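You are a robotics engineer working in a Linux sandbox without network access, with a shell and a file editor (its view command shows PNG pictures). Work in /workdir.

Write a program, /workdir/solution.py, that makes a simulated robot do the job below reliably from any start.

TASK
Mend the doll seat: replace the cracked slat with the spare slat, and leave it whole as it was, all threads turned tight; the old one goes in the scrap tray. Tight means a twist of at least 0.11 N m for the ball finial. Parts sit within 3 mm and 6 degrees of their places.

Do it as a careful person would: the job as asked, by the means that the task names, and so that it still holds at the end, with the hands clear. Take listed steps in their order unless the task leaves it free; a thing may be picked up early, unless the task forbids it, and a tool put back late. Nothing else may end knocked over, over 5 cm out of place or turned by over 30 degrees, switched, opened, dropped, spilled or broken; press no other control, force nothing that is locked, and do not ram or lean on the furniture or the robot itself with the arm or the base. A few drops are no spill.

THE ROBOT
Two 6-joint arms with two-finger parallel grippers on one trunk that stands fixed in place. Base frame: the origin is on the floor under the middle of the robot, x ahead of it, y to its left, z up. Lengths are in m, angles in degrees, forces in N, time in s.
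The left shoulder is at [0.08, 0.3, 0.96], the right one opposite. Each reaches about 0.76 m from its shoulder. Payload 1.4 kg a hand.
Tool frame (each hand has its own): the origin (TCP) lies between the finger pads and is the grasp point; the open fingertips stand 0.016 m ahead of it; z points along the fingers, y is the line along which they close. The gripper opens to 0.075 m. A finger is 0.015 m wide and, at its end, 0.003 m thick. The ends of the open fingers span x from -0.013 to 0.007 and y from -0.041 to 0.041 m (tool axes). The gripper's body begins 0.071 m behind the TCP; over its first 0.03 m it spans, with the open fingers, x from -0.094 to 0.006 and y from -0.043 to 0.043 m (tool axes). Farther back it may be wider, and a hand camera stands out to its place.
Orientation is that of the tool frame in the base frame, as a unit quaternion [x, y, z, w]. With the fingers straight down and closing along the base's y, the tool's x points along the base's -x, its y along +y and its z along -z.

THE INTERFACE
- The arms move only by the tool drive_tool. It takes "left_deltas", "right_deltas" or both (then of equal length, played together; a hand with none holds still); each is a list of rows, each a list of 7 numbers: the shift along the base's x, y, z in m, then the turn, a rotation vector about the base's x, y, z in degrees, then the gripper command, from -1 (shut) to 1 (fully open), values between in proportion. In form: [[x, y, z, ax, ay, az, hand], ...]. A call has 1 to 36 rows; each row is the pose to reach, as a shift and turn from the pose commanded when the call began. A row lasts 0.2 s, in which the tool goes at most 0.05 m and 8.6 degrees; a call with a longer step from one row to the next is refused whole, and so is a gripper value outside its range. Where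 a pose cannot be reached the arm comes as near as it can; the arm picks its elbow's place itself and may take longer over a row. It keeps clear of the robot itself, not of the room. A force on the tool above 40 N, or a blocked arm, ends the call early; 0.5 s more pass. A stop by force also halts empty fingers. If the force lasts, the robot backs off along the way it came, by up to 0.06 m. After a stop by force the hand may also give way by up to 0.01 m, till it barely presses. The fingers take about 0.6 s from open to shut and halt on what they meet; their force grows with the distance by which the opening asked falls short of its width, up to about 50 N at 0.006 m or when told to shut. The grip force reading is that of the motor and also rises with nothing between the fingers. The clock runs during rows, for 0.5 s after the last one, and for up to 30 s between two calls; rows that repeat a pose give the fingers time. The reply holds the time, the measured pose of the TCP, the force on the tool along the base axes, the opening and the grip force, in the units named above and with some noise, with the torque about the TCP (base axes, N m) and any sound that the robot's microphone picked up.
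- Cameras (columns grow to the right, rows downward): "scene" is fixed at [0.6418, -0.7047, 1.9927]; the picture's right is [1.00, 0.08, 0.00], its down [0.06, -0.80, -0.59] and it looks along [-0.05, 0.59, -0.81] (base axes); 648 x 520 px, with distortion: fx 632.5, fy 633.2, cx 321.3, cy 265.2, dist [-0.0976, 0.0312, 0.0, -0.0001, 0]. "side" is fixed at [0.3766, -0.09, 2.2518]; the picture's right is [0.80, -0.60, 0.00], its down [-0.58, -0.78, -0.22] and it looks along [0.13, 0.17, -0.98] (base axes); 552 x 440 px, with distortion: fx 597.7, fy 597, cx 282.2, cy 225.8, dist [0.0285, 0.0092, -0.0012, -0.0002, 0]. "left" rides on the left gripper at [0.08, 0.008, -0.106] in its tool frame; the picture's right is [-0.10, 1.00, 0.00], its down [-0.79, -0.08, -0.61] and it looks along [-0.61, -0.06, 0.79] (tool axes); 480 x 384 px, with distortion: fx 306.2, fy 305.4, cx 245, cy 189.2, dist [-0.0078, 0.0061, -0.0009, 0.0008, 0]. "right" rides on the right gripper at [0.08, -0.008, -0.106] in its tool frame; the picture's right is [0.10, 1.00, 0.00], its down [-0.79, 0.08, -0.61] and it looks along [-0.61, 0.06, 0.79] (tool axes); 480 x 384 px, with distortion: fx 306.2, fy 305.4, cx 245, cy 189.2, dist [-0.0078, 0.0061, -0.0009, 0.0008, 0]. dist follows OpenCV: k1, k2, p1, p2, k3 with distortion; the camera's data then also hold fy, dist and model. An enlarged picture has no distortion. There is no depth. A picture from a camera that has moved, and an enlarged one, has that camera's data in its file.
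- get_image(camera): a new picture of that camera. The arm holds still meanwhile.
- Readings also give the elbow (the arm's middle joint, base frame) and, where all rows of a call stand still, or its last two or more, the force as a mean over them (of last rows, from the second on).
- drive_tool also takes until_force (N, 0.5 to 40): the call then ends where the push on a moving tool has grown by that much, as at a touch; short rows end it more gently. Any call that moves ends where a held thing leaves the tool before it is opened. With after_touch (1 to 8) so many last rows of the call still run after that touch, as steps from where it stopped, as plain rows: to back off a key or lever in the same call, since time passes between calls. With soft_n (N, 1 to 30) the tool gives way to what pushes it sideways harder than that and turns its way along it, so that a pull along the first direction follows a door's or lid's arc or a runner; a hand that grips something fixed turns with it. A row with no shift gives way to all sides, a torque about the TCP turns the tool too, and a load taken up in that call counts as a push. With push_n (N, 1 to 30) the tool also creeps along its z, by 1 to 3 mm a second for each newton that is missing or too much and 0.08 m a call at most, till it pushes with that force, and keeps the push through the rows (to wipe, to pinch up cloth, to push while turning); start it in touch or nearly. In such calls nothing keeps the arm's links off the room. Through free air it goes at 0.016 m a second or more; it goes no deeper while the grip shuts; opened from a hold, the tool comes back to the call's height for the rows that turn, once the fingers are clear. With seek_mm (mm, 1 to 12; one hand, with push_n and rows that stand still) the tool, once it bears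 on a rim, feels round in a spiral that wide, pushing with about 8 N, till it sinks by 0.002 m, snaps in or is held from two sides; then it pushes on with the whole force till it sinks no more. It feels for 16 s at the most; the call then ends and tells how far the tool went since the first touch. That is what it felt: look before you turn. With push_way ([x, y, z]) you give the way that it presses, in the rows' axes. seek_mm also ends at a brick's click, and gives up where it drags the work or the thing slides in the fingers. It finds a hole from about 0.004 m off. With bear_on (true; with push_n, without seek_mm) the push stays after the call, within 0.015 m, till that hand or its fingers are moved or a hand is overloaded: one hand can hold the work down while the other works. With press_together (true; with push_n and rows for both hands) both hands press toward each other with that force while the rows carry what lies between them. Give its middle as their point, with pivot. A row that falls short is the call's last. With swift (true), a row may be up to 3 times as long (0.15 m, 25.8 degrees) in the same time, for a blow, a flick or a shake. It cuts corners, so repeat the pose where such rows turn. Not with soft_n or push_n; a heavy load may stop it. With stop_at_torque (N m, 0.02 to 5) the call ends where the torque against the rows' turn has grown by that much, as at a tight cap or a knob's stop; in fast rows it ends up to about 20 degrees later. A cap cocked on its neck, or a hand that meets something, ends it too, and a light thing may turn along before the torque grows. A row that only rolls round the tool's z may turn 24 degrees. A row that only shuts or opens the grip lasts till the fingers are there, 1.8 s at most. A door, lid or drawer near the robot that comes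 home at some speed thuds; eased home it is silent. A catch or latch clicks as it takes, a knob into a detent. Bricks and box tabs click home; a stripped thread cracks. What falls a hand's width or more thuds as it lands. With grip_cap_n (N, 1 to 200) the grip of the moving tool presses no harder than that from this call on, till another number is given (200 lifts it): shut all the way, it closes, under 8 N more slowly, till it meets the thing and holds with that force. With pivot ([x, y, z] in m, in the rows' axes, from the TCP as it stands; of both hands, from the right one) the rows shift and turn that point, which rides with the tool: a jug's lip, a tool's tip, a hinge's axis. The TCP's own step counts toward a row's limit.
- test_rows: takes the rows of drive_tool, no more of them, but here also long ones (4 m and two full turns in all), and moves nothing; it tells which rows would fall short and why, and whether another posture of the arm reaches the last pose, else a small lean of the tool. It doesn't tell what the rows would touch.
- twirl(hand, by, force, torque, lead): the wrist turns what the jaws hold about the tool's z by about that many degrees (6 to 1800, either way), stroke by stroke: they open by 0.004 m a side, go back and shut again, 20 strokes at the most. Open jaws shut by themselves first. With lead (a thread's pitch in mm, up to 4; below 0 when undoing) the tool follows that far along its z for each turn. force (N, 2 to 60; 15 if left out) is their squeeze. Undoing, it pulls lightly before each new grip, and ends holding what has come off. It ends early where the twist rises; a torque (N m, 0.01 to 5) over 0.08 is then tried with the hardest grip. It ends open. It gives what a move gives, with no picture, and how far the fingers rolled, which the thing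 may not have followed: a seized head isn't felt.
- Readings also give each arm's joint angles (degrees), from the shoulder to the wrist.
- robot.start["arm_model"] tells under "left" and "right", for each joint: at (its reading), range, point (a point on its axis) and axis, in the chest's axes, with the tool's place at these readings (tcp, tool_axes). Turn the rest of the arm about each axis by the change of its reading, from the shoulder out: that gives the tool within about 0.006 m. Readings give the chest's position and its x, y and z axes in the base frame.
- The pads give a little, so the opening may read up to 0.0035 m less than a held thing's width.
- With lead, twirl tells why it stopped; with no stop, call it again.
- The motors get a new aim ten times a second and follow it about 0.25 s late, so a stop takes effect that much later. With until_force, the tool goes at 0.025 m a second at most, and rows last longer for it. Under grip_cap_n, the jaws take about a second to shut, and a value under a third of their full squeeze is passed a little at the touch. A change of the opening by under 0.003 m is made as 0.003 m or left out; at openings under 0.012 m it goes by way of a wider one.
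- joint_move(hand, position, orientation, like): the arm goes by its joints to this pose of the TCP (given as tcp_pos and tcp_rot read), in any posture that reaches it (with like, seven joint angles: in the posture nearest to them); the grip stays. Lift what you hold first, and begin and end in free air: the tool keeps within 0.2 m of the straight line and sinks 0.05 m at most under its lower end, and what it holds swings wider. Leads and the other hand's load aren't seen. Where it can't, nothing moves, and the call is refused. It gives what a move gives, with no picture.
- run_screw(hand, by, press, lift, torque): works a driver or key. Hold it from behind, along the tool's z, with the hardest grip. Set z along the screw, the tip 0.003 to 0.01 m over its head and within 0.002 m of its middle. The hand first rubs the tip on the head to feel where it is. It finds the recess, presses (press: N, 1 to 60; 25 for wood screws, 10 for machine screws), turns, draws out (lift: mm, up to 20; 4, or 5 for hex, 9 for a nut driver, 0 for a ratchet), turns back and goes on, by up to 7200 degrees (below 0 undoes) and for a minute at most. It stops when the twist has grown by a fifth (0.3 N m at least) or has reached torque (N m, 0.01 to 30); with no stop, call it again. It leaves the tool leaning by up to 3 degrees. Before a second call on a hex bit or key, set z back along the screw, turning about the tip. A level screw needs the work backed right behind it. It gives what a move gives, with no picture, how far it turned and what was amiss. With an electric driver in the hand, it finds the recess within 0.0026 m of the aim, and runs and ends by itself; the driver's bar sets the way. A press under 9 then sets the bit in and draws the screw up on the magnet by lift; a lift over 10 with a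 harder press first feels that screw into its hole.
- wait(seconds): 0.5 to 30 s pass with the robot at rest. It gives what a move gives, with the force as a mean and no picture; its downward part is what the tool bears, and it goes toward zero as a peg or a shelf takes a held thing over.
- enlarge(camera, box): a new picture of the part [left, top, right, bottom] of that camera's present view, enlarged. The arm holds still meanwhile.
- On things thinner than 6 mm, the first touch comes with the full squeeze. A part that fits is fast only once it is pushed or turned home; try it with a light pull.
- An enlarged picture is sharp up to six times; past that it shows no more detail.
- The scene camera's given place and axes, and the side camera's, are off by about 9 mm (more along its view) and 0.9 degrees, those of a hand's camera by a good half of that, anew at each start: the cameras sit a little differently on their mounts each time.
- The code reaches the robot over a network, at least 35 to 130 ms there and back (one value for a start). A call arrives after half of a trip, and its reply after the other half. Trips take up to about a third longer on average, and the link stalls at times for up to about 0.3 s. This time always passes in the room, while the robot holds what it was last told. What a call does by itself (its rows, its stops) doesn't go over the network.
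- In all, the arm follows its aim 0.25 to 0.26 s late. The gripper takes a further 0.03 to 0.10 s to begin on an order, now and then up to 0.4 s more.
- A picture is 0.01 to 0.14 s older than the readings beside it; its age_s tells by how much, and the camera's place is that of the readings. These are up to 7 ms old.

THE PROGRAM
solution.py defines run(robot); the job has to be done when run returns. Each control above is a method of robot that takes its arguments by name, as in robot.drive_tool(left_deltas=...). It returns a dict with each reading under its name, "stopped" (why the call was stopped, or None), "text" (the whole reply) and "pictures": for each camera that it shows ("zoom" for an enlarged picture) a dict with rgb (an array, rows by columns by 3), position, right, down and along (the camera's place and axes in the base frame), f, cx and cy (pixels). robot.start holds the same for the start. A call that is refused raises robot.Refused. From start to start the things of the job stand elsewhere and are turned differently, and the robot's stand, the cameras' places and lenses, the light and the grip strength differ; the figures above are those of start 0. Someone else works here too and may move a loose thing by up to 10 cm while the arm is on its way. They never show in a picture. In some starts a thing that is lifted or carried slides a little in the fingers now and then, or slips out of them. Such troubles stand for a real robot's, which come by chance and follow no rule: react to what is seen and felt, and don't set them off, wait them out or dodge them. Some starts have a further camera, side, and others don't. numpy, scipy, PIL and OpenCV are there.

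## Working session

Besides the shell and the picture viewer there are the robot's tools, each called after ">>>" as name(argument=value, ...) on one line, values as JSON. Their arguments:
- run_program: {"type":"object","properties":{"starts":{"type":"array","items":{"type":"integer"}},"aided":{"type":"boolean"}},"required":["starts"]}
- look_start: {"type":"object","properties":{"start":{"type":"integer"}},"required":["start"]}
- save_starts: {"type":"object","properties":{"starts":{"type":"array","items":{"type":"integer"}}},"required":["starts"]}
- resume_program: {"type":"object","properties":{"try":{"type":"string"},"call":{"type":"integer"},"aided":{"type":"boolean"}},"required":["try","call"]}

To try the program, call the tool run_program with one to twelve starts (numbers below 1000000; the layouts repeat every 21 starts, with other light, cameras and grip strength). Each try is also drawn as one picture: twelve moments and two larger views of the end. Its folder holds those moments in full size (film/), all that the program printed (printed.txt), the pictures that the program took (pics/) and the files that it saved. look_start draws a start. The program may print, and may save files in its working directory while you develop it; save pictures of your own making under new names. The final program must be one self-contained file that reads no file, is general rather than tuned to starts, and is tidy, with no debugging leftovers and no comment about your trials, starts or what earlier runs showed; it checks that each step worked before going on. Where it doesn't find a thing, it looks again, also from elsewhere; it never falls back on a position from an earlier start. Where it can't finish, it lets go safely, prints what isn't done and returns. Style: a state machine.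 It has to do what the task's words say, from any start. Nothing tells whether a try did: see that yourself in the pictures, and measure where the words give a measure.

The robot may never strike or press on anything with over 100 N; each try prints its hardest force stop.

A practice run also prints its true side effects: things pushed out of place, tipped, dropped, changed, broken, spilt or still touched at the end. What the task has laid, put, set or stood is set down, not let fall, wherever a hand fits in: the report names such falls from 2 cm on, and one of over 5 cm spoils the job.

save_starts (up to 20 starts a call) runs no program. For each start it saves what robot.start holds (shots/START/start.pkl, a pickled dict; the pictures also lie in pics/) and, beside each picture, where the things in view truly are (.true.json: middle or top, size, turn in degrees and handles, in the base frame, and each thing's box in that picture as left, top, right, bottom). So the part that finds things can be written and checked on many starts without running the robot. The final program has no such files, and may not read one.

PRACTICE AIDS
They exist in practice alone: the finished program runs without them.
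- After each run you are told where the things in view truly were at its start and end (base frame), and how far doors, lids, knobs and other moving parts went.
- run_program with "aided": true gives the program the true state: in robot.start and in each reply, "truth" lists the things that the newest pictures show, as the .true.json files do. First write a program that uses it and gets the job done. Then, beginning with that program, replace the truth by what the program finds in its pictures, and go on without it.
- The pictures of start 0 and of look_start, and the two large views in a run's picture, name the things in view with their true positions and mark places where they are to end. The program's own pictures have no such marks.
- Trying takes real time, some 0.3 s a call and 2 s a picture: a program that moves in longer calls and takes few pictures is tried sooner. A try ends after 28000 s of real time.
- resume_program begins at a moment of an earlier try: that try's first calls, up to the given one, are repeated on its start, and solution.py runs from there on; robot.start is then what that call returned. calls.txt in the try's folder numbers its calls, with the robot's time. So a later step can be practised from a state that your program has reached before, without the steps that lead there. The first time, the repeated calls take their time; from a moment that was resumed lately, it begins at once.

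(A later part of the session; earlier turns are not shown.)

```bash
cd /workdir/dev; ls -la; cat mk.sh; wc -l *.py | tail -50; cat p1_geom.py p2_shapes.py dims.py
```

```text
total 89536
drwxr-xr-x 2 agent agent     4096 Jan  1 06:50 .
drwxr-xr-x 9 agent agent     4096 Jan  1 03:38 ..
-rw-r--r-- 1 agent agent      167 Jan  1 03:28 base.py
-rw-r--r-- 1 agent agent 91164032 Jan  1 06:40 col.npy
-rw-r--r-- 1 agent agent      993 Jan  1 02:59 dbg.py
-rw-r--r-- 1 agent agent     3137 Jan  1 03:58 dimfit.py
-rw-r--r-- 1 agent agent     2470 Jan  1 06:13 dims.py
-rw-r--r-- 1 agent agent      988 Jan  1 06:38 ds.py
-rw-r--r-- 1 agent agent      822 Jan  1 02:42 e1.py
-rw-r--r-- 1 agent agent     1442 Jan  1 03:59 e10.py
-rw-r--r-- 1 agent agent      683 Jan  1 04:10 e11.py
-rw-r--r-- 1 agent agent     1204 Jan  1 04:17 e12.py
-rw-r--r-- 1 agent agent     1007 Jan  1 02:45 e2.py
-rw-r--r-- 1 agent agent      290 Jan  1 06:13 e20.py
-rw-r--r-- 1 agent agent     1679 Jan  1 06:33 e21.py
-rw-r--r-- 1 agent agent      975 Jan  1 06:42 e22.py
-rw-r--r-- 1 agent agent      521 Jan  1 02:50 e3.py
-rw-r--r-- 1 agent agent     1856 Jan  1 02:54 e4.py
-rw-r--r-- 1 agent agent      951 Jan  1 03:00 e5.py
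-rw-r--r-- 1 agent agent     2487 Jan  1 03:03 e6.py
-rw-r--r-- 1 agent agent      281 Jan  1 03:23 e7.py
-rw-r--r-- 1 agent agent     2205 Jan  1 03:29 e8.py
-rw-r--r-- 1 agent agent      255 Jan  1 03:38 e9.py
-rw-r--r-- 1 agent agent     1498 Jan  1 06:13 fake.py
-rw-r--r-- 1 agent agent     2018 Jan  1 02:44 kin.py
-rwxr-xr-x 1 agent agent      419 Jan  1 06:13 mk.sh
-rw-r--r-- 1 agent agent      836 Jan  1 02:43 mont.py
-rw-r--r-- 1 agent agent     4792 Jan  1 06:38 mounts.pkl
-rw-r--r-- 1 agent agent    12554 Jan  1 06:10 old_p3.py
-rw-r--r-- 1 agent agent    12154 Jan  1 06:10 old_p4.py
-rw-r--r-- 1 agent agent     1784 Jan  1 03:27 ortho.py
-rw-r--r-- 1 agent agent     2265 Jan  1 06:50 p1_geom.py
-rw-r--r-- 1 agent agent     3365 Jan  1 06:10 p2_shapes.py
-rw-r--r-- 1 agent agent    16329 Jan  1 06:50 p3_vision.py
-rw-r--r-- 1 agent agent    16203 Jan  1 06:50 p4_arm.py
-rw-r--r-- 1 agent agent    10223 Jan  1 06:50 p5_scene.py
-rw-r--r-- 1 agent agent    14031 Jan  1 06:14 p6_work.py
-rw-r--r-- 1 agent agent     1126 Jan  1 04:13 plot.py
-rw-r--r-- 1 agent agent     1300 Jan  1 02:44 reach.py
-rw-r--r-- 1 agent agent   204272 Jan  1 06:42 ref.pkl
-rw-r--r-- 1 agent agent      557 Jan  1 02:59 t1.py
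-rw-r--r-- 1 agent agent      990 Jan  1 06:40 t10.py
-rw-r--r-- 1 agent agent     1172 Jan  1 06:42 t11.py
-rw-r--r-- 1 agent agent      770 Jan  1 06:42 t12.py
-rw-r--r-- 1 agent agent      734 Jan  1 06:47 t13.py
-rw-r--r-- 1 agent agent     1132 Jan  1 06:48 t14.py
-rw-r--r-- 1 agent agent      661 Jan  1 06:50 t15.py
-rw-r--r-- 1 agent agent      414 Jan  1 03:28 t2.py
-rw-r--r-- 1 agent agent     1134 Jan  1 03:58 t3.py
-rw-r--r-- 1 agent agent      645 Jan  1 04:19 t4.py
-rw-r--r-- 1 agent agent      463 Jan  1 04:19 t5.py
-rw-r--r-- 1 agent agent      575 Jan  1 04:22 t6.py
-rw-r--r-- 1 agent agent      935 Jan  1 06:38 t7.py
-rw-r--r-- 1 agent agent     1024 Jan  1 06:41 t8.py
-rw-r--r-- 1 agent agent     1222 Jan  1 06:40 t9.py
-rw-r--r-- 1 agent agent     1605 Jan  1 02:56 tips.py
-rw-r--r-- 1 agent agent     2138 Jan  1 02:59 vt.py
-rw-r--r-- 1 agent agent     3448 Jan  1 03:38 x1.py
-rw-r--r-- 1 agent agent     1030 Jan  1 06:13 x2.py
-rw-r--r-- 1 agent agent     2811 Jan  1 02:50 xarm.py
-rw-r--r-- 1 agent agent     3672 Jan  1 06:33 xdev.py
-rw-r--r-- 1 agent agent     3129 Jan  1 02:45 xlib.py
#!/bin/bash
# ./mk.sh files... ; CP=run:start:call embeds a checkpoint
cd /workdir/dev; cat p1_geom.py p2_shapes.py dims.py p3_vision.py p4_arm.py p5_scene.py p6_work.py dbg.py xdev.py "$@" > ../solution.py
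if [ -n "$CP" ]; then IFS=: read r s n <<<"$CP"; echo "CP_N=$n;CP='$(base64 -w0 ../runs/${r}_start$s/cp_$n.pkl)'" >> ../solution.py; else echo "CP=None" >> ../solution.py; fi
python3 -m py_compile ../solution.py
    11 e11.py
    19 e12.py
    17 e2.py
     6 e20.py
    25 e21.py
    16 e22.py
    13 e3.py
    39 e4.py
    17 e5.py
    35 e6.py
     5 e7.py
    36 e8.py
     4 e9.py
    27 fake.py
    41 kin.py
    15 mont.py
   244 old_p3.py
   267 old_p4.py
    26 ortho.py
    87 p1_geom.py
    75 p2_shapes.py
   313 p3_vision.py
   341 p4_arm.py
   214 p5_scene.py
   289 p6_work.py
    15 plot.py
    20 reach.py
    11 t1.py
    16 t10.py
    19 t11.py
    11 t12.py
     7 t13.py
    20 t14.py
     9 t15.py
     9 t2.py
    21 t3.py
    12 t4.py
     7 t5.py
    11 t6.py
    16 t7.py
    16 t8.py
    17 t9.py
    31 tips.py
    33 vt.py
    54 x1.py
    15 x2.py
    57 xarm.py
    55 xdev.py
    55 xlib.py
  2881 total
from collections import namedtuple
from functools import partial

import cv2
import numpy as np
from scipy.optimize import least_squares
from scipy.spatial import ConvexHull
from scipy.spatial.transform import Rotation

MM = 1e-3
DEG = np.pi / 180
TABLE = 0.72


# ---------------------------------------------------------------- poses (4 x 4 matrices)

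def rotation(vector):
    angle = np.linalg.norm(vector)
    if angle < 1e-12:
        return np.eye(3)
    x, y, z = np.asarray(vector) / angle
    k = np.array([[0, -z, y], [z, 0, -x], [-y, x, 0]])
    return np.eye(3) + np.sin(angle) * k + (1 - np.cos(angle)) * k @ k


def rotation_vector(matrix):
    return Rotation.from_matrix(matrix).as_rotvec()


def pose(position=(0, 0, 0), matrix=None):
    result = np.eye(4)
    result[:3, 3] = position
    if matrix is not None:
        result[:3, :3] = matrix
    return result


def shift(x=0.0, y=0.0, z=0.0):
    return pose((x, y, z))


def turn(x=0.0, y=0.0, z=0.0):
    """A pure turn by this rotation vector, in degrees."""
    return pose(matrix=rotation(np.array([x, y, z]) * DEG))


def inverse(frame):
    return pose(-frame[:3, 3] @ frame[:3, :3], frame[:3, :3].T)


def carry(frame, points):
    return np.asarray(points, float) @ frame[:3, :3].T + frame[:3, 3]


def gap(frame, goal):
    """Shift and turn (outer axes) that lead from frame to goal."""
    return np.r_[goal[:3, 3] - frame[:3, 3], rotation_vector(goal[:3, :3] @ frame[:3, :3].T)]


def moved(frame, step):
    return pose(frame[:3, 3] + step[:3], rotation(step[3:]) @ frame[:3, :3])


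def heading(frame):
    return np.arctan2(frame[1, 0], frame[0, 0]) / DEG


def tilt(frame):
    return np.arccos(np.clip(frame[2, 2], -1, 1)) / DEG


def wrap(degrees, period=360):
    return (degrees + period / 2) % period - period / 2


def on_table(x, y, yaw=0.0):
    return shift(x, y, TABLE) @ turn(z=yaw)


def fingers_down(yaw=0.0, pitch=0.0):
    """Tool axes: fingers down, camera looking along yaw, fingers swung that way by pitch."""
    return turn(z=yaw) @ turn(y=180 - pitch)


def spread(x, y, z, about_x, about_y, about_z):
    """Standard deviations of a pose, from mm and degrees."""
    return np.array([x * MM, y * MM, z * MM, about_x * DEG, about_y * DEG, about_z * DEG])


# ---------------------------------------------------------------- shapes (sizes in mm)

UNKNOWN, GREEN, WOOD, IVORY, STEEL, RED, HAND = range(7)


class Solid:
    """A convex piece of one material."""

    def __init__(self, points, material):
        self.material = material
        points = np.asarray(points, float) * MM
        hull = ConvexHull(points)
        self.points = points[hull.vertices]
        first = np.unique(hull.equations.round(6), axis=0, return_index=True)[1]
        self.planes = hull.equations[first]
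        self.centre = (points.min(0) + points.max(0)) / 2
        self.radius = np.linalg.norm(points - self.centre, axis=1).max()
        normal = hull.equations[:, :3]
        edges = []
        for face, others in enumerate(hull.neighbors):
            for corner, other in enumerate(others):
                if other > face and normal[face] @ normal[other] < 0.99999:
                    ends = np.delete(hull.simplices[face], corner)
                    edges.append([points[ends[0]], points[ends[1]], normal[face], normal[other]])
        self.edges = np.array(edges)
        along = [np.linspace(a, b, int(np.linalg.norm(b - a) / 0.008) + 2)[1:-1] for a, b in self.edges[:, :2]]
        self.rim = np.concatenate([self.points] + along)

    def distance(self, points):
        """At least how far outside each point lies; below zero inside."""
        return (points @ self.planes[:, :3].T + self.planes[:, 3]).max(-1)

    def hit(self, origin, rays):
        """Distance along each unit ray (inf where it misses) and the normal there."""
        reach = np.full(len(rays), np.inf)
        normals = np.zeros((len(rays), 3))
        to_centre = self.centre - origin
        near = np.nonzero(to_centre @ to_centre - (rays @ to_centre) ** 2 < self.radius ** 2)[0]
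        if len(near):
            slope = rays[near] @ self.planes[:, :3].T
            slope[np.abs(slope) < 1e-12] = 1e-12
            cross = -(self.planes[:, :3] @ origin + self.planes[:, 3]) / slope
            entries = np.where(slope < 0, cross, -np.inf)
            entry = entries.max(1)
            inside = (entry > 0) & (entry < np.where(slope > 0, cross, np.inf).min(1))
            reach[near[inside]] = entry[inside]
            normals[near[inside]] = self.planes[entries.argmax(1)[inside], :3]
        return reach, normals


def block(xs, ys, zs, material, bevel=0.0):
    """A box; bevel is cut off all its edges."""
    points = []
    for full in range(3):
        ranges = [sorted(ends) for ends in (xs, ys, zs)]
        ranges = [(a, b) if i == full else (a + bevel, b - bevel) for i, (a, b) in enumerate(ranges)]
        points += [(x, y, z) for x in ranges[0] for y in ranges[1] for z in ranges[2]]
    return Solid(np.unique(points, axis=0), material)


def plate(outline, half_thickness, material):
    """A convex outline in x and z, drawn out along y."""
    return Solid([(x, y, z) for x, z in outline for y in (-half_thickness, half_thickness)], material)


def turned(profile, material, x=0.0, y=0.0, sides=24):
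    """A convex profile of (radius, z) spun about the upright through x, y."""
    angles = np.arange(sides) * 2 * np.pi / sides
    grow = 2 / (1 + np.cos(np.pi / sides))
    return Solid([(x + grow * r * np.cos(a), y + grow * r * np.sin(a), z) for r, z in profile for a in angles],
                 material)

#DIMS
D=dict(sx=82,sy0=-131,sy1=13,sz0=52,sz1=64,sb=1.0,px0=66,px1=80,py=10.9,pz=166,pb=0.0,lx=58.1,ly=4.6,stud=2.5,
 rx=84,ry=11,rz=14,rc=2,cx=41.5,cy=4,cz=33,
 tx=65.5,tx0=57.7,ty=4,tz=34,a0=24.4,a1=29.5,b0=8.7,b1=8.7,sy=4,
 br=11.9,bz=19.1,cr=7.9,cz1=4.4,nr=6,
 stx=110,sty=140,stz=9,rlx=72,rl0=4.6,rl1=12.5,rlz=21,pitch=60)
def shapes(D):
    g=type('o',(),D)
    frame=[block((-g.sx,g.sx),(g.sy0,g.sy1),(g.sz0,g.sz1),WOOD,g.sb)]
    for s in(-1,1):
        frame+=[block((s*g.px0,s*g.px1),(-g.py,g.py),(g.sz1-2,g.pz),GREEN,g.pb),block((s*g.lx,s*g.px1),(-g.py,g.py),(0,g.sz0+2),GREEN,g.pb),
          turned([(g.stud,g.pz-1),(g.stud,189)],STEEL,s*72,0,12)]
        frame+=[block((s*g.lx,s*g.px0),(t*g.ly,t*g.py),(g.sz1-2,g.pz),GREEN) for t in(-1,1)]
    rail=[Solid([(s*x,t*y,z) for s in(-1,1) for t in(-1,1) for x,y in((g.rx,g.ry-g.rc),(g.rx-g.rc,g.ry)) for z in(0,g.rz)],GREEN),
      plate([(x*g.cx,g.rz+(g.cz-g.rz)*(1-x*x)) for x in np.linspace(-1,1,13)],g.cy,GREEN)]
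    slat=[block((s*g.tx0,s*g.tx),(-g.ty,g.ty),(0,g.tz),GREEN) for s in(-1,1)]
    xs=np.linspace(-1,1,7)
        slat.append(plate([(x*g.tx0,lo+(hi-lo)*(1-x*x)) for x in(a,b) for lo,hi in((g.a0,g.a1),(g.b0,g.b1))],g.sy,GREEN))
    fin=[turned([(g.br*1.004*np.sin(a),g.bz-g.br*1.004*np.cos(a)) for a in np.linspace(.3,np.pi-.1,12)],IVORY),
      turned([(g.cr,0),(g.cr,g.cz1),(g.nr,g.cz1+1.5)],IVORY),turned([(g.nr,g.cz1),(g.nr,10)],IVORY)]
    stand=[block((-g.stx,g.stx),(-g.sty,g.sty),(0,g.stz),WOOD)]
    for k in(-1.5,-.5,.5,1.5):
        stand+=[block((-g.rlx,g.rlx),(k*g.pitch+s*g.rl0,k*g.pitch+s*g.rl1),(g.stz-1,g.rlz),WOOD) for s in(-1,1)]
    return dict(frame=frame,rail=rail,slat=slat,fin=fin,stand=stand)
def finger(s):
    lv=lambda z,x0,x1,t:[(x,s*y,z) for x in(x0,x1) for y in(-0.3,t)]
    return [Solid(lv(16.5,-6,7,3.5)+lv(-8,-19,7,8),HAND),Solid(lv(-8,-19,7,8)+lv(-72,-62,8,25),HAND)]
FINGERS={s:finger(s) for s in(-1,1)}
PALM=[block((-94,9),(-45,45),(-110,-64),HAND)]
WRIST=[block((9,70),(-20,20),(-130,-113),HAND),block((70,106),(-27,27),(-136,-97),HAND),turned([(32,-110),(32,-135)],HAND,-44,0,8),turned([(62,-135),(62,-215)],HAND,-44,0,8)]
TRUNK=[block((-100,140),(-450,450),(840,920),HAND)]
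TRAY=[block((-100,100),(-75,75),(0,4),RED)]+[block((s*97,s*100),(-75,75),(0,35),RED) for s in(-1,1)]+[block((-100,100),(s*72,s*75),(0,35),RED) for s in(-1,1)]
_S=shapes(D);FRAME,RAIL,SLAT,FINIAL,STAND=[_S[k] for k in('frame','rail','slat','fin','stand')]
```

```bash
cd /workdir/dev; cat p3_vision.py
```

```text
# ---------------------------------------------------------------- pictures and pose fitting

class Body:
    """A frame, with or without a shape, whose pose in its parent is known up to sigma."""

    def __init__(self, local, shape=(), parent=None, sigma=None):
        self.shape = shape
        self.place(local, parent, sigma)

    def place(self, local, parent=None, sigma=None):
        self.local, self.expected, self.parent, self.sigma = local, local, parent, sigma

    @property
    def world(self):
        return self.local if self.parent is None else self.parent.world @ self.local

    def lineage(self):
        return [self] + (self.parent.lineage() if self.parent else [])


def clearance(movers, obstacles, least=0.04):
    """The narrowest gap between two sets of bodies, if it is under least."""
    for mover in movers:
        for obstacle in obstacles:
            there = inverse(obstacle.world) @ mover.world
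            back = inverse(there)
            for one in mover.shape:
                centre = carry(there, one.centre)
                for other in obstacle.shape:
                    if other.distance(centre) < one.radius + least:
                        least = min(least, other.distance(carry(there, one.rim)).min(),
                                    one.distance(carry(back, other.rim)).min())
    return least


def ramp(values, low, high):
    return np.clip((values - low) / (high - low), 0, 1)


def chroma(rgb):
    logs = np.log(rgb + 8)
    return np.stack([logs[..., 1] - logs[..., 0], logs[..., 1] - logs[..., 2]], -1)


class View:
    """One picture without its distortion, its material maps and the camera that took it."""

    def __init__(self, picture, camera, neutral=None, screens=()):
        self.camera, self.screens = camera, list(screens)
        self.focal = np.array([picture["f"], picture.get("fy", picture["f"])])
        self.middle = np.array([picture["cx"], picture["cy"]]) - 0.5
        self.rgb = np.asarray(picture["rgb"], np.float32)
        self.size = np.array(self.rgb.shape[1::-1])
        if "dist" in picture:
            matrix = np.diag([*self.focal, 1.0])
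            matrix[:2, 2] = self.middle
            maps = cv2.initUndistortRectifyMap(matrix, np.array(picture["dist"], float), None, matrix,
                                               tuple(self.size), cv2.CV_32FC1)
            self.rgb = cv2.remap(self.rgb, *maps, cv2.INTER_CUBIC, borderMode=cv2.BORDER_REPLICATE).clip(0, 255)
        smooth = cv2.GaussianBlur(self.rgb, (0, 0), 0.9)
        colour = chroma(smooth)
        self.neutral = self.table_colour(smooth, colour) if neutral is None else neutral
        cool, yellow = np.moveaxis(colour - self.neutral, -1, 0)
        green, lit = cool + 0.55 * yellow, ramp(smooth[..., 1], 10, 20)
        self.maps = {GREEN: ramp(green, 0.10, 0.15) * ramp(yellow, 0.04, 0.11) * ramp(smooth[..., 0], 245, 230) * lit,
                     RED: ramp(green, -0.2, -0.32) * lit}
        plain = 1 - np.maximum(self.maps[GREEN], self.maps[RED])
        self.maps[WOOD] = plain * ramp(yellow, 0.07, 0.13) * ramp(green, -0.13, -0.07) * lit
        self.maps[IVORY] = plain * np.maximum(ramp(yellow, 0.33, 0.26), ramp(green, 0.05, 0.02)) * lit
        self.maps[STEEL] = plain

    @staticmethod
    def table_colour(rgb, colour):
        """The commonest chroma among the fairly bright, greyish pixels."""
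        grey = (rgb.max(2) < 245) & (rgb[..., 1] > 0.6 * np.percentile(rgb[..., 1], 70))
        grey &= (np.abs(colour[..., 0] + 0.07) < 0.13) & (np.abs(colour[..., 1] - 0.08) < 0.16)
        if grey.sum() < 100:
            return np.array([-0.07, 0.08])
        samples = colour[grey][::5]
        mode = np.median(samples, 0)
        for _ in range(5):
            weights = np.exp(-((samples - mode) ** 2).sum(1) / (2 * 0.025 ** 2)) + 1e-9
            mode = weights @ samples / weights.sum()
        return mode

    def project(self, points):
        local = carry(inverse(self.camera.world), points)
        return local[..., :2] / np.maximum(local[..., 2:], 1e-3) * self.focal + self.middle

    def rays(self, pixels):
        local = np.c_[(np.atleast_2d(pixels) - self.middle) / self.focal, np.ones(len(np.atleast_2d(pixels)))]
        return local / np.linalg.norm(local, axis=1, keepdims=True) @ self.camera.world[:3, :3].T

    def contains(self, pixels, border=0):
        return ((pixels >= border) & (pixels <= self.size - 1 - border)).all(-1)

    def box(self, point, zoom):
        """The part of the picture round this point that is to be enlarged."""
        half = self.size / 2 / zoom
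        middle = np.clip(self.project(point), half, self.size - half)
        return [*(middle - half), *(middle + half)]

    def cast(self, bodies, pixels):
        """Distance, material and normal of what these pixels should show."""
        rays = self.rays(pixels)
        reach, material, normal = np.full(len(rays), np.inf), np.zeros(len(rays), int), np.zeros((len(rays), 3))
        for body in list(bodies) + self.screens:
            frame = body.world
            origin, local = carry(inverse(frame), self.camera.world[:3, 3]), rays @ frame[:3, :3]
            for solid in body.shape:
                distance, face = solid.hit(origin, local)
                nearer = distance < reach
                reach[nearer], material[nearer] = distance[nearer], solid.material
                normal[nearer] = face[nearer] @ frame[:3, :3].T
        return reach, material, normal


def read_image(image, pixels):
    return cv2.remap(image, pixels.astype(np.float32), None, cv2.INTER_LINEAR, borderMode=cv2.BORDER_REPLICATE)


class Outline:
    """Points on those edges of one body that a view should show, and where it does show them."""

    SPACING = 5.0
    STEP = 0.5

    def __init__(self, view, body, bodies, creases):
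        self.view, self.body = view, body
        frame, eye = body.world, view.camera.world[:3, 3]
        edges = np.concatenate([solid.edges for solid in body.shape])
        sight = carry(inverse(frame), eye) - edges[:, 0]
        facing = np.einsum("ij,ikj->ik", sight, edges[:, 2:]) > 0
        sharp = np.einsum("ij,ij->i", edges[:, 2], edges[:, 3]) < 0.6
        depth = carry(inverse(view.camera.world) @ frame, edges[:, :2])[..., 2]
        edges = edges[((facing.sum(1) == 1) | (facing.all(1) & sharp)) & (depth.min(1) > 0.02)]
        ends = view.project(carry(frame, edges[:, :2]))
        lengths = np.linalg.norm(ends[:, 1] - ends[:, 0], axis=1) + 1e-9
        walked = np.cumsum(lengths)
        marks = np.arange(self.SPACING / 2, lengths.sum(), self.SPACING)
        index = np.searchsorted(walked, marks)
        part = 1 - (walked[index] - marks) / lengths[index]
        points = edges[index, 0] + part[:, None] * (edges[index, 1] - edges[index, 0])
        pixels = view.project(carry(frame, points))
        keep = view.contains(pixels, 4)
        index, points, pixels = index[keep], points[keep], pixels[keep]
        self.count = 0
        if not len(points):
            return
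        along = (ends[index, 1] - ends[index, 0]) / lengths[index, None]
        across = along[:, ::-1] * [-1, 1]
        sides = np.concatenate([pixels + k * across for k in (-0.2, 0.2, -2.0, 2.0, -4.0, 4.0)])
        reach, material, normal = view.cast(bodies, sides)
        reach, material, normal = reach.reshape(6, -1), material.reshape(6, -1), normal.reshape(6, -1, 3)
        distance = np.linalg.norm(carry(frame, points) - eye, axis=1)
        keep = (np.abs(reach[:2].min(0) - distance) < 1.5 * MM + 2 * distance / view.focal[0])
        keep &= (material != HAND).all(0) & (material[2] == material[0]) & (material[3] == material[1])
        border = material[0] != material[1]
        bend = np.einsum("ij,ij->i", normal[2], normal[3]) < 0.8
        even = np.einsum("kij,kij->ki", normal[:2], normal[2:4]).min(0) > 0.9
        keep &= border | (creases & bend & even)
        self.points, self.pixels, self.across = points[keep], pixels[keep], across[keep]
        self.materials, self.border, self.count = material[:2, keep], border[keep], int(keep.sum())

    def search(self, reach):
        """Score every place within reach pixels across each edge point."""
        view, pad = self.view, int(2 / self.STEP)
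        places = np.arange(-np.ceil(reach) - 2, np.ceil(reach) + 2 + self.STEP / 2, self.STEP)
        line = self.pixels[:, None] + places[:, None] * self.across[:, None]
        along = (self.across[:, ::-1] * [-1, 1])[:, None]

        def profile(image):
            return sum(read_image(image, line + k * along) for k in (-1.6, 0, 1.6)) / 3

        rgb = profile(view.rgb)
        change = (rgb[:, pad + 1:1 - pad] - rgb[:, pad - 1:-1 - pad]) + 0.5 * (
            rgb[:, pad + 2:2 - pad] - rgb[:, pad - 2:-2 - pad])
        level = (rgb[:, :-2 * pad] + rgb[:, 2 * pad:]).mean(2) / 2 + 15
        grey = change.mean(2, keepdims=True)
        contrast = np.sqrt(grey[..., 0] ** 2 + 2 * ((change - grey) ** 2).mean(2))
        left, right = contrast[:, :-2], contrast[:, 2:]
        centre = contrast[:, 1:-1]
        peak = (centre >= left) & (centre > right)
        nudge = np.where(peak, (left - right) / (2 * np.minimum(left + right - 2 * centre, -1e-6)), 0)
        self.places = places[pad + 1:-pad - 1] + nudge * self.STEP
        strength = centre / level[:, 1:-1]
        fit = np.ones_like(strength)
        maps = {material: profile(view.maps[material]) for material in set(self.materials.ravel()) - {UNKNOWN}}
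        for side, part in enumerate((slice(1, -2 * pad - 1), slice(2 * pad + 1, -1))):
            mine, other = self.materials[side], self.materials[1 - side]
            for material, shown in maps.items():
                fit[mine == material] *= 0.04 + 0.96 * shown[mine == material][:, part]
                if material in (GREEN, WOOD, RED):
                    rows = (mine == UNKNOWN) & (other == material)
                    fit[rows] *= 1 - 0.96 * shown[rows][:, part]
        self.scores = peak * fit * strength ** 2 / (strength ** 2 + 0.1 ** 2) * view.contains(line[:, pad + 1:-pad - 1], 1)

    def pull(self, blur):
        """How far each point is from the edge it most likely belongs to, and how sure that is."""
        now = ((self.view.project(carry(self.body.world, self.points)) - self.pixels) * self.across).sum(1)
        misses = self.places - now[:, None]
        weights = self.scores * np.exp(-0.5 * (misses / blur) ** 2)
        total = weights.sum(1)
        return (weights * misses).sum(1) / (total + 1e-9), total / (total + 0.15)

    def slopes(self, free):
        """Change of each point's place across its edge with each free pose."""
        camera = self.view.camera.world
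        world = carry(self.body.world, self.points)
        local = carry(inverse(camera), world)
        scaled = self.across * self.view.focal / local[:, 2:]
        push = np.c_[scaled, -(scaled * local[:, :2]).sum(1) / local[:, 2]] @ camera[:3, :3].T
        result = np.zeros((self.count, 6 * len(free)))
        for sign, chain in ((1, self.body.lineage()), (-1, self.view.camera.lineage())):
            for body in chain:
                if body in free:
                    frame, at = body.world, 6 * free.index(body)
                    result[:, at:at + 3] += sign * push @ frame[:3, :3]
                    result[:, at + 3:at + 6] += sign * np.cross(world - frame[:3, 3], push) @ frame[:3, :3]
        return result


class Fit:
    """Moves every body and camera that has a sigma until the modelled edges lie on the pictured ones."""

    def __init__(self, views, bodies, blur=8.0):
        self.views, self.bodies = views, bodies
        chains = [b for start in list(bodies) + [v.camera for v in views] for b in start.lineage()]
        self.free = [b for b in dict.fromkeys(chains) if b.sigma is not None]
        while blur > 1.0:
            self.round(blur)
            blur *= 0.55
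        self.round(0.8)

    def round(self, blur):
        outlines = [Outline(view, body, self.bodies, blur < 1.7) for view in self.views for body in self.bodies]
        self.outlines = [outline for outline in outlines if outline.count]
        for outline in self.outlines:
            outline.search(2.5 * blur + 1)
        for share in (1.0, 0.85, 0.7, 0.7):
            self.step(blur * share)

    def step(self, blur):
        trust = np.concatenate([body.sigma ** -2.0 for body in self.free])
        drift = np.concatenate([gap(np.eye(4), inverse(body.expected) @ body.local) for body in self.free])
        matrix, vector = np.diag(trust), -trust * drift
        for outline in self.outlines:
            miss, sure = outline.pull(blur)
            slopes = outline.slopes(self.free)
            weights = sure * np.where(outline.border, 1.0, 0.5) / (0.5 + blur) ** 2
            matrix += slopes.T @ (slopes * weights[:, None])
            vector += slopes.T @ (weights * miss)
        self.covariance = np.linalg.inv(matrix)
        for body, change in zip(self.free, (self.covariance @ vector).reshape(-1, 6)):
            body.local = body.local @ moved(np.eye(4), change)

    def support(self, *bodies):
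        """How many of these bodies' expected border points lie on an edge, and how many are expected."""
        found = [outline.pull(1.0)[1][outline.border] > 0.5 for outline in self.outlines if outline.body in bodies]
        found = np.concatenate(found) if found else np.zeros(0)
        return int(found.sum()), len(found)

    def score(self, bodies=None):
        """Edge points found, less those missed; creases count half."""
        return sum(((outline.pull(1.0)[1] - 0.4) * np.where(outline.border, 1.0, 0.5)).sum()
                   for outline in self.outlines if bodies is None or outline.body in bodies)


CELL = 0.008
AREA = np.stack(np.meshgrid(np.arange(-0.05, 1.05, CELL), np.arange(-0.6, 0.95, CELL), indexing="ij"), -1)


def marks(root, bodies):
    """Points spread through the coloured solids of a group, in its root's frame, by material and height."""
    found = {}
    for body in bodies:
        for solid in body.shape:
            if solid.material in (GREEN, WOOD, RED):
                ranges = zip(solid.points.min(0), solid.points.max(0))
                axes = [np.linspace(a, b, 2 * int((b - a) / 0.018 + 1) + 1)[1::2] for a, b in ranges]
                points = np.stack(np.meshgrid(*axes), -1).reshape(-1, 3)
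                frame = pose(root.world[:3, 3] * [0, 0, 1], root.world[:3, :3]) @ inverse(root.world) @ body.world
                for point in carry(frame, points[solid.distance(points) < 2 * MM]):
                    found.setdefault((solid.material, round(point[2] / 0.015) * 0.015), []).append(point[:2])
    return found


def guesses(view, root, bodies, others, count):
    """The likeliest poses of a group that keeps its height and its way up, judged by its colours alone."""
    pixels = np.stack(np.meshgrid(*[np.arange(0, size, 4) for size in view.size]), -1)
    known = view.cast(others, pixels.reshape(-1, 2))[1].reshape(pixels.shape[:2])
    coloured = np.maximum(view.maps[GREEN], view.maps[WOOD])
    pad, (rows, columns) = 24, AREA.shape[:2]
    turns = np.arange(0, 360, 10)
    scores = np.zeros((len(turns), rows, columns), np.float32)
    for (material, height), points in marks(root, bodies).items():
        hidden = cv2.dilate(np.isin(known, (material, HAND)).astype(np.float32), np.ones((3, 3)))
        hidden = cv2.resize(hidden, tuple(view.size))
        image = (1.6 * view.maps[material] + 0.4 * coloured * (material != RED) - 1) * (1 - hidden)
        at = view.project(np.dstack([AREA, np.full((rows, columns), height)]))
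        layer = np.pad(read_image(cv2.blur(image, (5, 5)), at) * view.contains(at), pad)
        for score, angle in zip(scores, turns):
            for i, j in np.round(np.array(points) @ turn(z=angle)[:2, :2].T / CELL).astype(int) + pad:
                score += layer[i:i + rows, j:j + columns]
    found = []
    for _ in range(count):
        k, i, j = np.unravel_index(scores.argmax(), scores.shape)
        frame = shift(*AREA[i, j], root.world[2, 3]) @ turn(z=turns[k]) @ pose(matrix=root.world[:3, :3])
        found.append((float(scores[k, i, j]), frame))
        scores[np.arange(k - 2, k + 3) % len(turns), max(i - 4, 0):i + 5, max(j - 4, 0):j + 5] = -np.inf
    return found
```

```bash
cd /workdir/dev; cat p4_arm.py
```

```text
# ---------------------------------------------------------------- the arms

JOINTS = [0, 1, 3, 4, 5, 6]
STIFFNESS = np.array([80.0, 80.0, 80.0, 10.0, 10.0, 10.0])
PLAY = np.array([0.2, 0.03, 0.08, 0.0, 0.13, 0.06]) * DEG
FULL_OPENING = 0.075
FINGERTIP = np.array([0.0062, 0.0015, 0.0155])


class Trouble(Exception):
    """A step did not work out."""


class Chain:
    """An arm's kinematics, from the model that the robot gives."""

    def __init__(self, start, side):
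        model, chest = start["arm_model"][side], np.array(start["chest position"])
        self.zero = np.radians(model["at"])[JOINTS]
        self.limits = np.radians(model["range"])[JOINTS]
        self.points = np.array(model["point"])[JOINTS] + chest
        axes = np.array(model["axis"])[JOINTS]
        self.axes = axes / np.linalg.norm(axes, axis=1, keepdims=True)
        self.tip = pose(np.array(model["tcp"]) + chest,
                        Rotation.from_matrix(np.array(model["tool_axes"]).T).as_matrix())

    def forward(self, angles):
        """The tool's pose and its Jacobian."""
        frame, axes, points = np.eye(4), [], []
        for axis, point, angle in zip(self.axes, self.points, angles - self.zero):
            axes.append(frame[:3, :3] @ axis)
            points.append(carry(frame, point))
            spin = rotation(axis * angle)
            frame = frame @ pose(point - spin @ point, spin)
        frame = frame @ self.tip
        return frame, np.vstack([np.cross(axes, frame[:3, 3] - np.array(points)).T, np.transpose(axes)])

    def solve(self, goal, seed=None):
        """Joint angles for a tool pose, or None."""
        if seed is None:
            seed = self.zero.copy()
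            out = goal[:3, 3] - self.points[0]
            swing = np.arctan2(out[1], out[0])
            seed[0] = swing * self.axes[0, 2]
            seed[5] = wrap(heading(goal) + 180 - swing / DEG) * DEG * np.sign(self.axes[5, 2])
        angles = seed.copy()
        for _ in range(30):
            frame, jacobian = self.forward(angles)
            miss = gap(frame, goal)
            if np.linalg.norm(miss) < 1e-6:
                return angles
            step = np.linalg.solve(jacobian.T @ jacobian + 1e-6 * np.eye(6), jacobian.T @ miss)
            angles = angles + step * min(1, 0.4 / np.abs(step).max())
        return None

    def room(self, angles):
        """Degrees left to the nearest joint limit."""
        if angles is None:
            return -90.0
        return np.minimum(angles - self.limits[:, 0], self.limits[:, 1] - angles).min() / DEG


class Link:
    """The robot and its latest readings."""

    def __init__(self, robot):
        self.robot, self.readings = robot, robot.start

    def call(self, name, **arguments):
        reply = getattr(self.robot, name)(**arguments)
        if "left_tcp_pos" in reply:
            self.readings = reply
        return reply

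    def picture(self, camera, box=None):
        if box is None:
            return self.robot.get_image(camera=camera)["pictures"][camera]
        return self.robot.enlarge(camera=camera, box=[int(round(v)) for v in box])["pictures"]["zoom"]


class Arm:
    """Moves one hand by its true pose: allows for the joints' friction and for what its camera saw of their error."""

    def __init__(self, link, side):
        self.link, self.side = link, side
        self.chain = Chain(link.robot.start, side)
        self.error, self.offset, self.slack = np.zeros(6), np.zeros(3), np.zeros(6)
        tie = np.block([[np.eye(6), np.zeros((6, 3))], [-self.chain.forward(self.chain.zero)[1][:3], np.eye(3)]])
        self.likely_errors = tie * np.r_[np.array([1, 1, 1.5, 3, 2.5, 2.5]) * DEG, np.full(3, 6 * MM)]
        self.doubt = self.likely_errors @ self.likely_errors.T
        self.seen_at = self.motors()
        self.lag = np.array([[0.5, 1.15, 0.85, 1.15, 1.0, 0.85], [-0.5, -1.7, -1.2, -1.1, -1.0, -0.85]]) * DEG
        self.aim = self.motors()
        self.grip = 1.0
        picture = link.robot.start["pictures"][side]
        self.mount = inverse(self.chain.forward(self.aim)[0]) @ camera_pose(picture)
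        self.neutral = None
        self.body = Body(self.tool)
        self.kick = np.full((2, 6), 1.3)

    def reading(self, name):
        return self.link.readings[f"{self.side}_{name}"]

    @property
    def opening(self):
        return self.reading("opening")

    def motors(self):
        """The motors' angles, refined by the finer reading of the tool's pose."""
        angles = np.radians(self.reading("joint angles"))[JOINTS]
        frame, jacobian = self.chain.forward(angles)
        read = pose(self.reading("tcp_pos"), Rotation.from_quat(self.reading("tcp_rot")).as_matrix())
        trust = np.repeat([1 / 1e-4, 1 / 6e-4], 3)
        system = np.vstack([jacobian * trust[:, None], np.eye(6) / 5e-4])
        return angles + np.linalg.lstsq(system, np.r_[gap(frame, read) * trust, np.zeros(6)], rcond=None)[0]

    def joints(self):
        return self.motors() + self.slack

    def forward(self, angles):
        """The tool's true pose and its Jacobian."""
        frame, jacobian = self.chain.forward(angles + self.error)
        return shift(*self.offset) @ frame, jacobian

    @property
    def tool(self):
        return self.forward(self.joints())[0]

    def believe(self, tool, angles):
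        """Take this as the tool's true pose at these angles, and share the surprise out among the arm's errors."""
        travel = min(1.0, np.abs(angles - self.seen_at).max() / (30 * DEG)) + 0.02
        self.doubt += travel * np.diag(np.r_[np.full(6, 0.25 * DEG), np.full(3, 2.5 * MM)] ** 2)
        self.seen_at = angles
        for _ in range(3):
            frame, jacobian = self.forward(angles)
            effect = np.c_[jacobian, np.eye(6, 3)]
            gain = self.doubt @ effect.T @ np.linalg.inv(effect @ self.doubt @ effect.T + 1e-9 * np.eye(6))
            change = gain @ gap(frame, tool)
            self.error, self.offset = self.error + change[:6], self.offset + change[6:]
        self.doubt -= gain @ effect @ self.doubt

    def uncertainty(self):
        """How far off the tool may be before a look."""
        return spread(4, 4, 4, 1, 1, 1) + np.repeat([0, np.sqrt(np.trace(self.doubt[3:6, 3:6]) / 3)], 3)

    def angles_for(self, tool, seed=None):
        angles = self.chain.solve(shift(*-self.offset) @ tool, None if seed is None else seed + self.error)
        return None if angles is None else angles - self.error

    def room(self, tool):
        return self.chain.room(self.angles_for(tool))

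    def send(self, aims, **options):
        """Play a list of motor aims, split into rows and calls that the robot accepts."""
        aims = [np.clip(aim, self.chain.limits[:, 0] + 0.2 * DEG, self.chain.limits[:, 1] - 0.2 * DEG) for aim in aims]
        rows, last = [], self.aim
        for aim in aims:
            step = gap(self.chain.forward(last)[0], self.chain.forward(aim)[0])
            count = int(max(np.linalg.norm(step[:3]) / 0.04, np.linalg.norm(step[3:]) / (7.8 * DEG))) + 1
            rows += [last + (aim - last) * (i + 1) / count for i in range(count)]
            last = aim
        while rows:
            batch, rows = rows[:36], rows[36:]
            begin = self.chain.forward(self.aim)[0]
            steps = [gap(begin, self.chain.forward(aim)[0]) for aim in batch]
            deltas = [[*map(float, step[:3]), *map(float, step[3:] / DEG), float(self.grip)] for step in steps]
            reply = self.link.call("drive_tool", **{f"{self.side}_deltas": deltas}, **options)
            self.aim = batch[-1]
            stopped = reply["stopped"] or next((reply[key] for key in reply if "out of reach" in key), None)
            if stopped:
                self.anchor()
                return stopped
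        return None

    def anchor(self):
        """After a call that ended early, make the commanded pose a known one again."""
        self.aim = self.motors()
        frame = self.chain.forward(self.aim)[0]
        try:
            self.link.call("joint_move", hand=self.side, position=frame[:3, 3].tolist(),
                           orientation=Rotation.from_matrix(frame[:3, :3]).as_quat().tolist(),
                           like=list(self.reading("joint angles")))
        except self.link.robot.Refused:
            pass

    def follow(self, path, rest=1, learn=True, push=None, **options):
        """Take the motors through these angles, each aimed ahead by its friction."""
        last, ahead = self.joints(), self.aim - self.joints()
        way, run, aims = np.zeros(6), np.zeros(6), []
        mark = last.copy()
        for index, angles in enumerate(path):
            coming = path[min(index + 2, len(path) - 1)] - mark
            now = np.where(np.abs(coming) > 0.12 * DEG, np.sign(coming), way)
            run = np.where(now == way, run, 0) + np.abs(angles - last)
            way = now
            mark = np.where(way * (angles - mark) > 0, angles, mark)
            ahead = np.where(way > 0, self.lag[0] + PLAY, np.where(way < 0, self.lag[1] - PLAY, ahead))
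            if not aims and np.abs(last + ahead - self.aim).max() > 0.5 * DEG:
                aims.append(0.2 * self.aim + 0.8 * (last + ahead))
            aims.append(np.where(way == 0, self.aim, angles + ahead))
            last = angles
        if push is not None:
            aims = [aim + self.chain.forward(aim)[1][:3].T @ push / STIFFNESS for aim in aims]
        stopped = self.send(aims + aims[-1:] * rest, **options)
        self.slack = np.where(way == 0, self.slack, -way * PLAY)
        if learn and push is None and not stopped:
            seen = self.aim - self.motors()
            for row, sign in enumerate((1, -1)):
                usable = (way == sign) & (run > 0.6 * DEG) & (np.abs(seen - self.lag[row]) < 1.5 * DEG)
                self.lag[row, usable] += 0.35 * (seen - self.lag[row])[usable]
        return stopped

    def plan(self, goals, speed, angles=None, turn_speed=38.0):
        """Motor angles, one set for each row, along straight lines through these tool poses."""
        angles, path = self.joints() if angles is None else angles, []
        frame = self.forward(angles)[0]
        for goal in goals:
            step = gap(frame, goal)
            seconds = max(np.linalg.norm(step[:3]) / speed, np.linalg.norm(step[3:]) / DEG / turn_speed)
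            count = max(1, int(np.ceil(seconds / 0.2)))
            parts = list(np.arange(1, count + 1) / count)
            if count > 2 and goal is goals[-1]:
                parts.insert(-1, 1 - 0.3 / count)
            for part in parts:
                angles = self.angles_for(moved(frame, step * part), angles)
                if self.chain.room(angles) < -1.0:
                    raise Trouble(f"the {self.side} arm cannot reach {moved(frame, step * part)[:3, 3].round(3)}")
                path.append(angles)
            frame = goal
        return path

    def go(self, path, **options):
        stopped = self.follow(path, **options)
        if stopped:
            raise Trouble(f"the {self.side} arm was stopped: {stopped}")

    def move(self, *goals, speed=0.1, **options):
        self.go(self.plan(goals, speed), **options)

    def nudge(self, change):
        """Step the motors by a fraction of their friction's width, with pulses of one row."""
        goal, middle, half = self.motors() + change, self.lag.mean(0), (self.lag[0] - self.lag[1]) / 2
        for _ in range(6):
            before = self.motors()
            left = np.where(change != 0, goal - before, 0)
            active = np.abs(left) > 0.035 * DEG
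            if not active.any():
                break
            which = (left[active] < 0).astype(int), np.nonzero(active)[0]
            pulse = np.zeros(6)
            pulse[active] = (np.sign(left) * half)[active] * (self.kick[which] + 1.6 * np.sqrt(np.abs(left[active]) / DEG))
            self.send([before + middle + pulse, before + middle])
            share = (self.motors() - before)[active] / left[active]
            self.kick[which] = np.clip(self.kick[which] + 0.2 * np.clip(0.8 - share, -1.5, 1), 0.5, 3.2)

    def sink(self, depth):
        """Lower the tool by the shoulder alone, so that no other joint breaks loose."""
        angles = self.motors()
        change = -depth / self.chain.forward(angles)[1][2, 1]
        aims = np.tile(angles + self.lag.mean(0), (5, 1))
        aims[:, 1] = angles[1] + self.lag[int(change < 0), 1] + change * np.array([0, 0.35, 0.7, 1, 1])
        self.send(aims)

    def permits(self, tools):
        """Whether the robot would let the hand go through these poses, with room for the joints' lag."""
        begin = self.chain.forward(self.aim)[0]
        solved = [self.angles_for(tool) for tool in tools]
        if min(map(self.chain.room, solved)) < 2:
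            return False
        steps = [gap(begin, shift(-0.005, 0, -0.008) @ self.chain.forward(angles)[0]) for angles in solved]
        deltas = [[*map(float, step[:3]), *map(float, step[3:] / DEG), float(self.grip)] for step in steps]
        return "fall short" not in self.link.call("test_rows", **{f"{self.side}_deltas": deltas})["text"]

    def set_opening(self, width, **options):
        self.grip = float(np.clip(2 * width / FULL_OPENING - 1, -1, 1))
        self.send([self.aim] * 2, **options)

    def close(self, force):
        self.grip = -1.0
        self.send([self.aim] * 3, grip_cap_n=float(force))
        return self.opening

    def shoot(self, box=None):
        return Shot(self, self.joints(), self.opening, self.link.picture(self.side, box))

    def calibrate(self, shots):
        """Find where the camera sits on the hand from the two open fingertips; tells whether both were clear."""
        views = [shot.view(Body(np.eye(4))) for shot in shots]
        brightest = np.max([view.rgb for view in views], axis=(0, 3))
        half, rays = np.mean([shot.opening for shot in shots]) / 2 + FINGERTIP[1], []
        for side in (-1, 1):
            tip = find_tip(brightest, views[0].project([FINGERTIP[0], side * half, FINGERTIP[2]]))
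            if tip is None:
                return False
            rays.append(views[0].rays(tip)[0])
        reach = np.linalg.lstsq(np.c_[-rays[0], rays[1]], [0, 2 * half, 0], rcond=None)[0]
        place = FINGERTIP * [1, 0, 1] - (reach[0] * rays[0] + reach[1] * rays[1]) / 2
        if np.linalg.norm(place - self.mount[:3, 3]) > 0.02:
            return False
        self.mount[:3, 3], self.neutral = place, np.median([view.neutral for view in views], axis=0)
        return True


class Shot(namedtuple("Shot", "arm angles opening picture")):
    """A picture from a hand's camera and how the arm stood."""

    def tool(self):
        return Body(self.arm.forward(self.angles)[0], sigma=self.arm.uncertainty())

    def view(self, tool):
        """The picture, hung on a body that stands for the tool."""
        screens = hand_pieces(tool, self.opening) + [Body(np.eye(4), TRUNK)]
        return View(self.picture, Body(self.arm.mount, parent=tool), self.arm.neutral, screens)


def hand_pieces(tool, opening):
    fingers = [Body(shift(y=side * opening / 2), FINGERS[side], tool) for side in (-1, 1)]
    return fingers + [Body(np.eye(4), PALM, tool)]


def camera_pose(picture):
    axes = np.c_[picture["right"], picture["down"], picture["along"]]
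    return pose(picture["position"], Rotation.from_matrix(axes).as_matrix())


def find_tip(brightness, near, reach=36):
    """The top of the dark finger that enters a window of the picture from below."""
    u, v = np.round(near).astype(int) - reach
    window = cv2.resize(brightness[v:v + 2 * reach, u:u + 2 * reach], None, fx=4, fy=4, interpolation=cv2.INTER_CUBIC)
    dark, bright = np.percentile(window[-20:], 8), np.median(window[:60])
    labels = cv2.connectedComponents((window < (dark + bright) / 2).astype(np.uint8))[1]
    counts = np.bincount(labels[-1])[1:]
    if bright < 1.5 * dark or not counts.any():
        return None
    rows, columns = np.nonzero(labels == counts.argmax() + 1)
    top = rows.min()
    if top < 8:
        return None
    return np.array([(columns[rows < top + 5].mean() + 0.5) / 4 - 0.5 + u, top / 4 - 0.5 + v])
```

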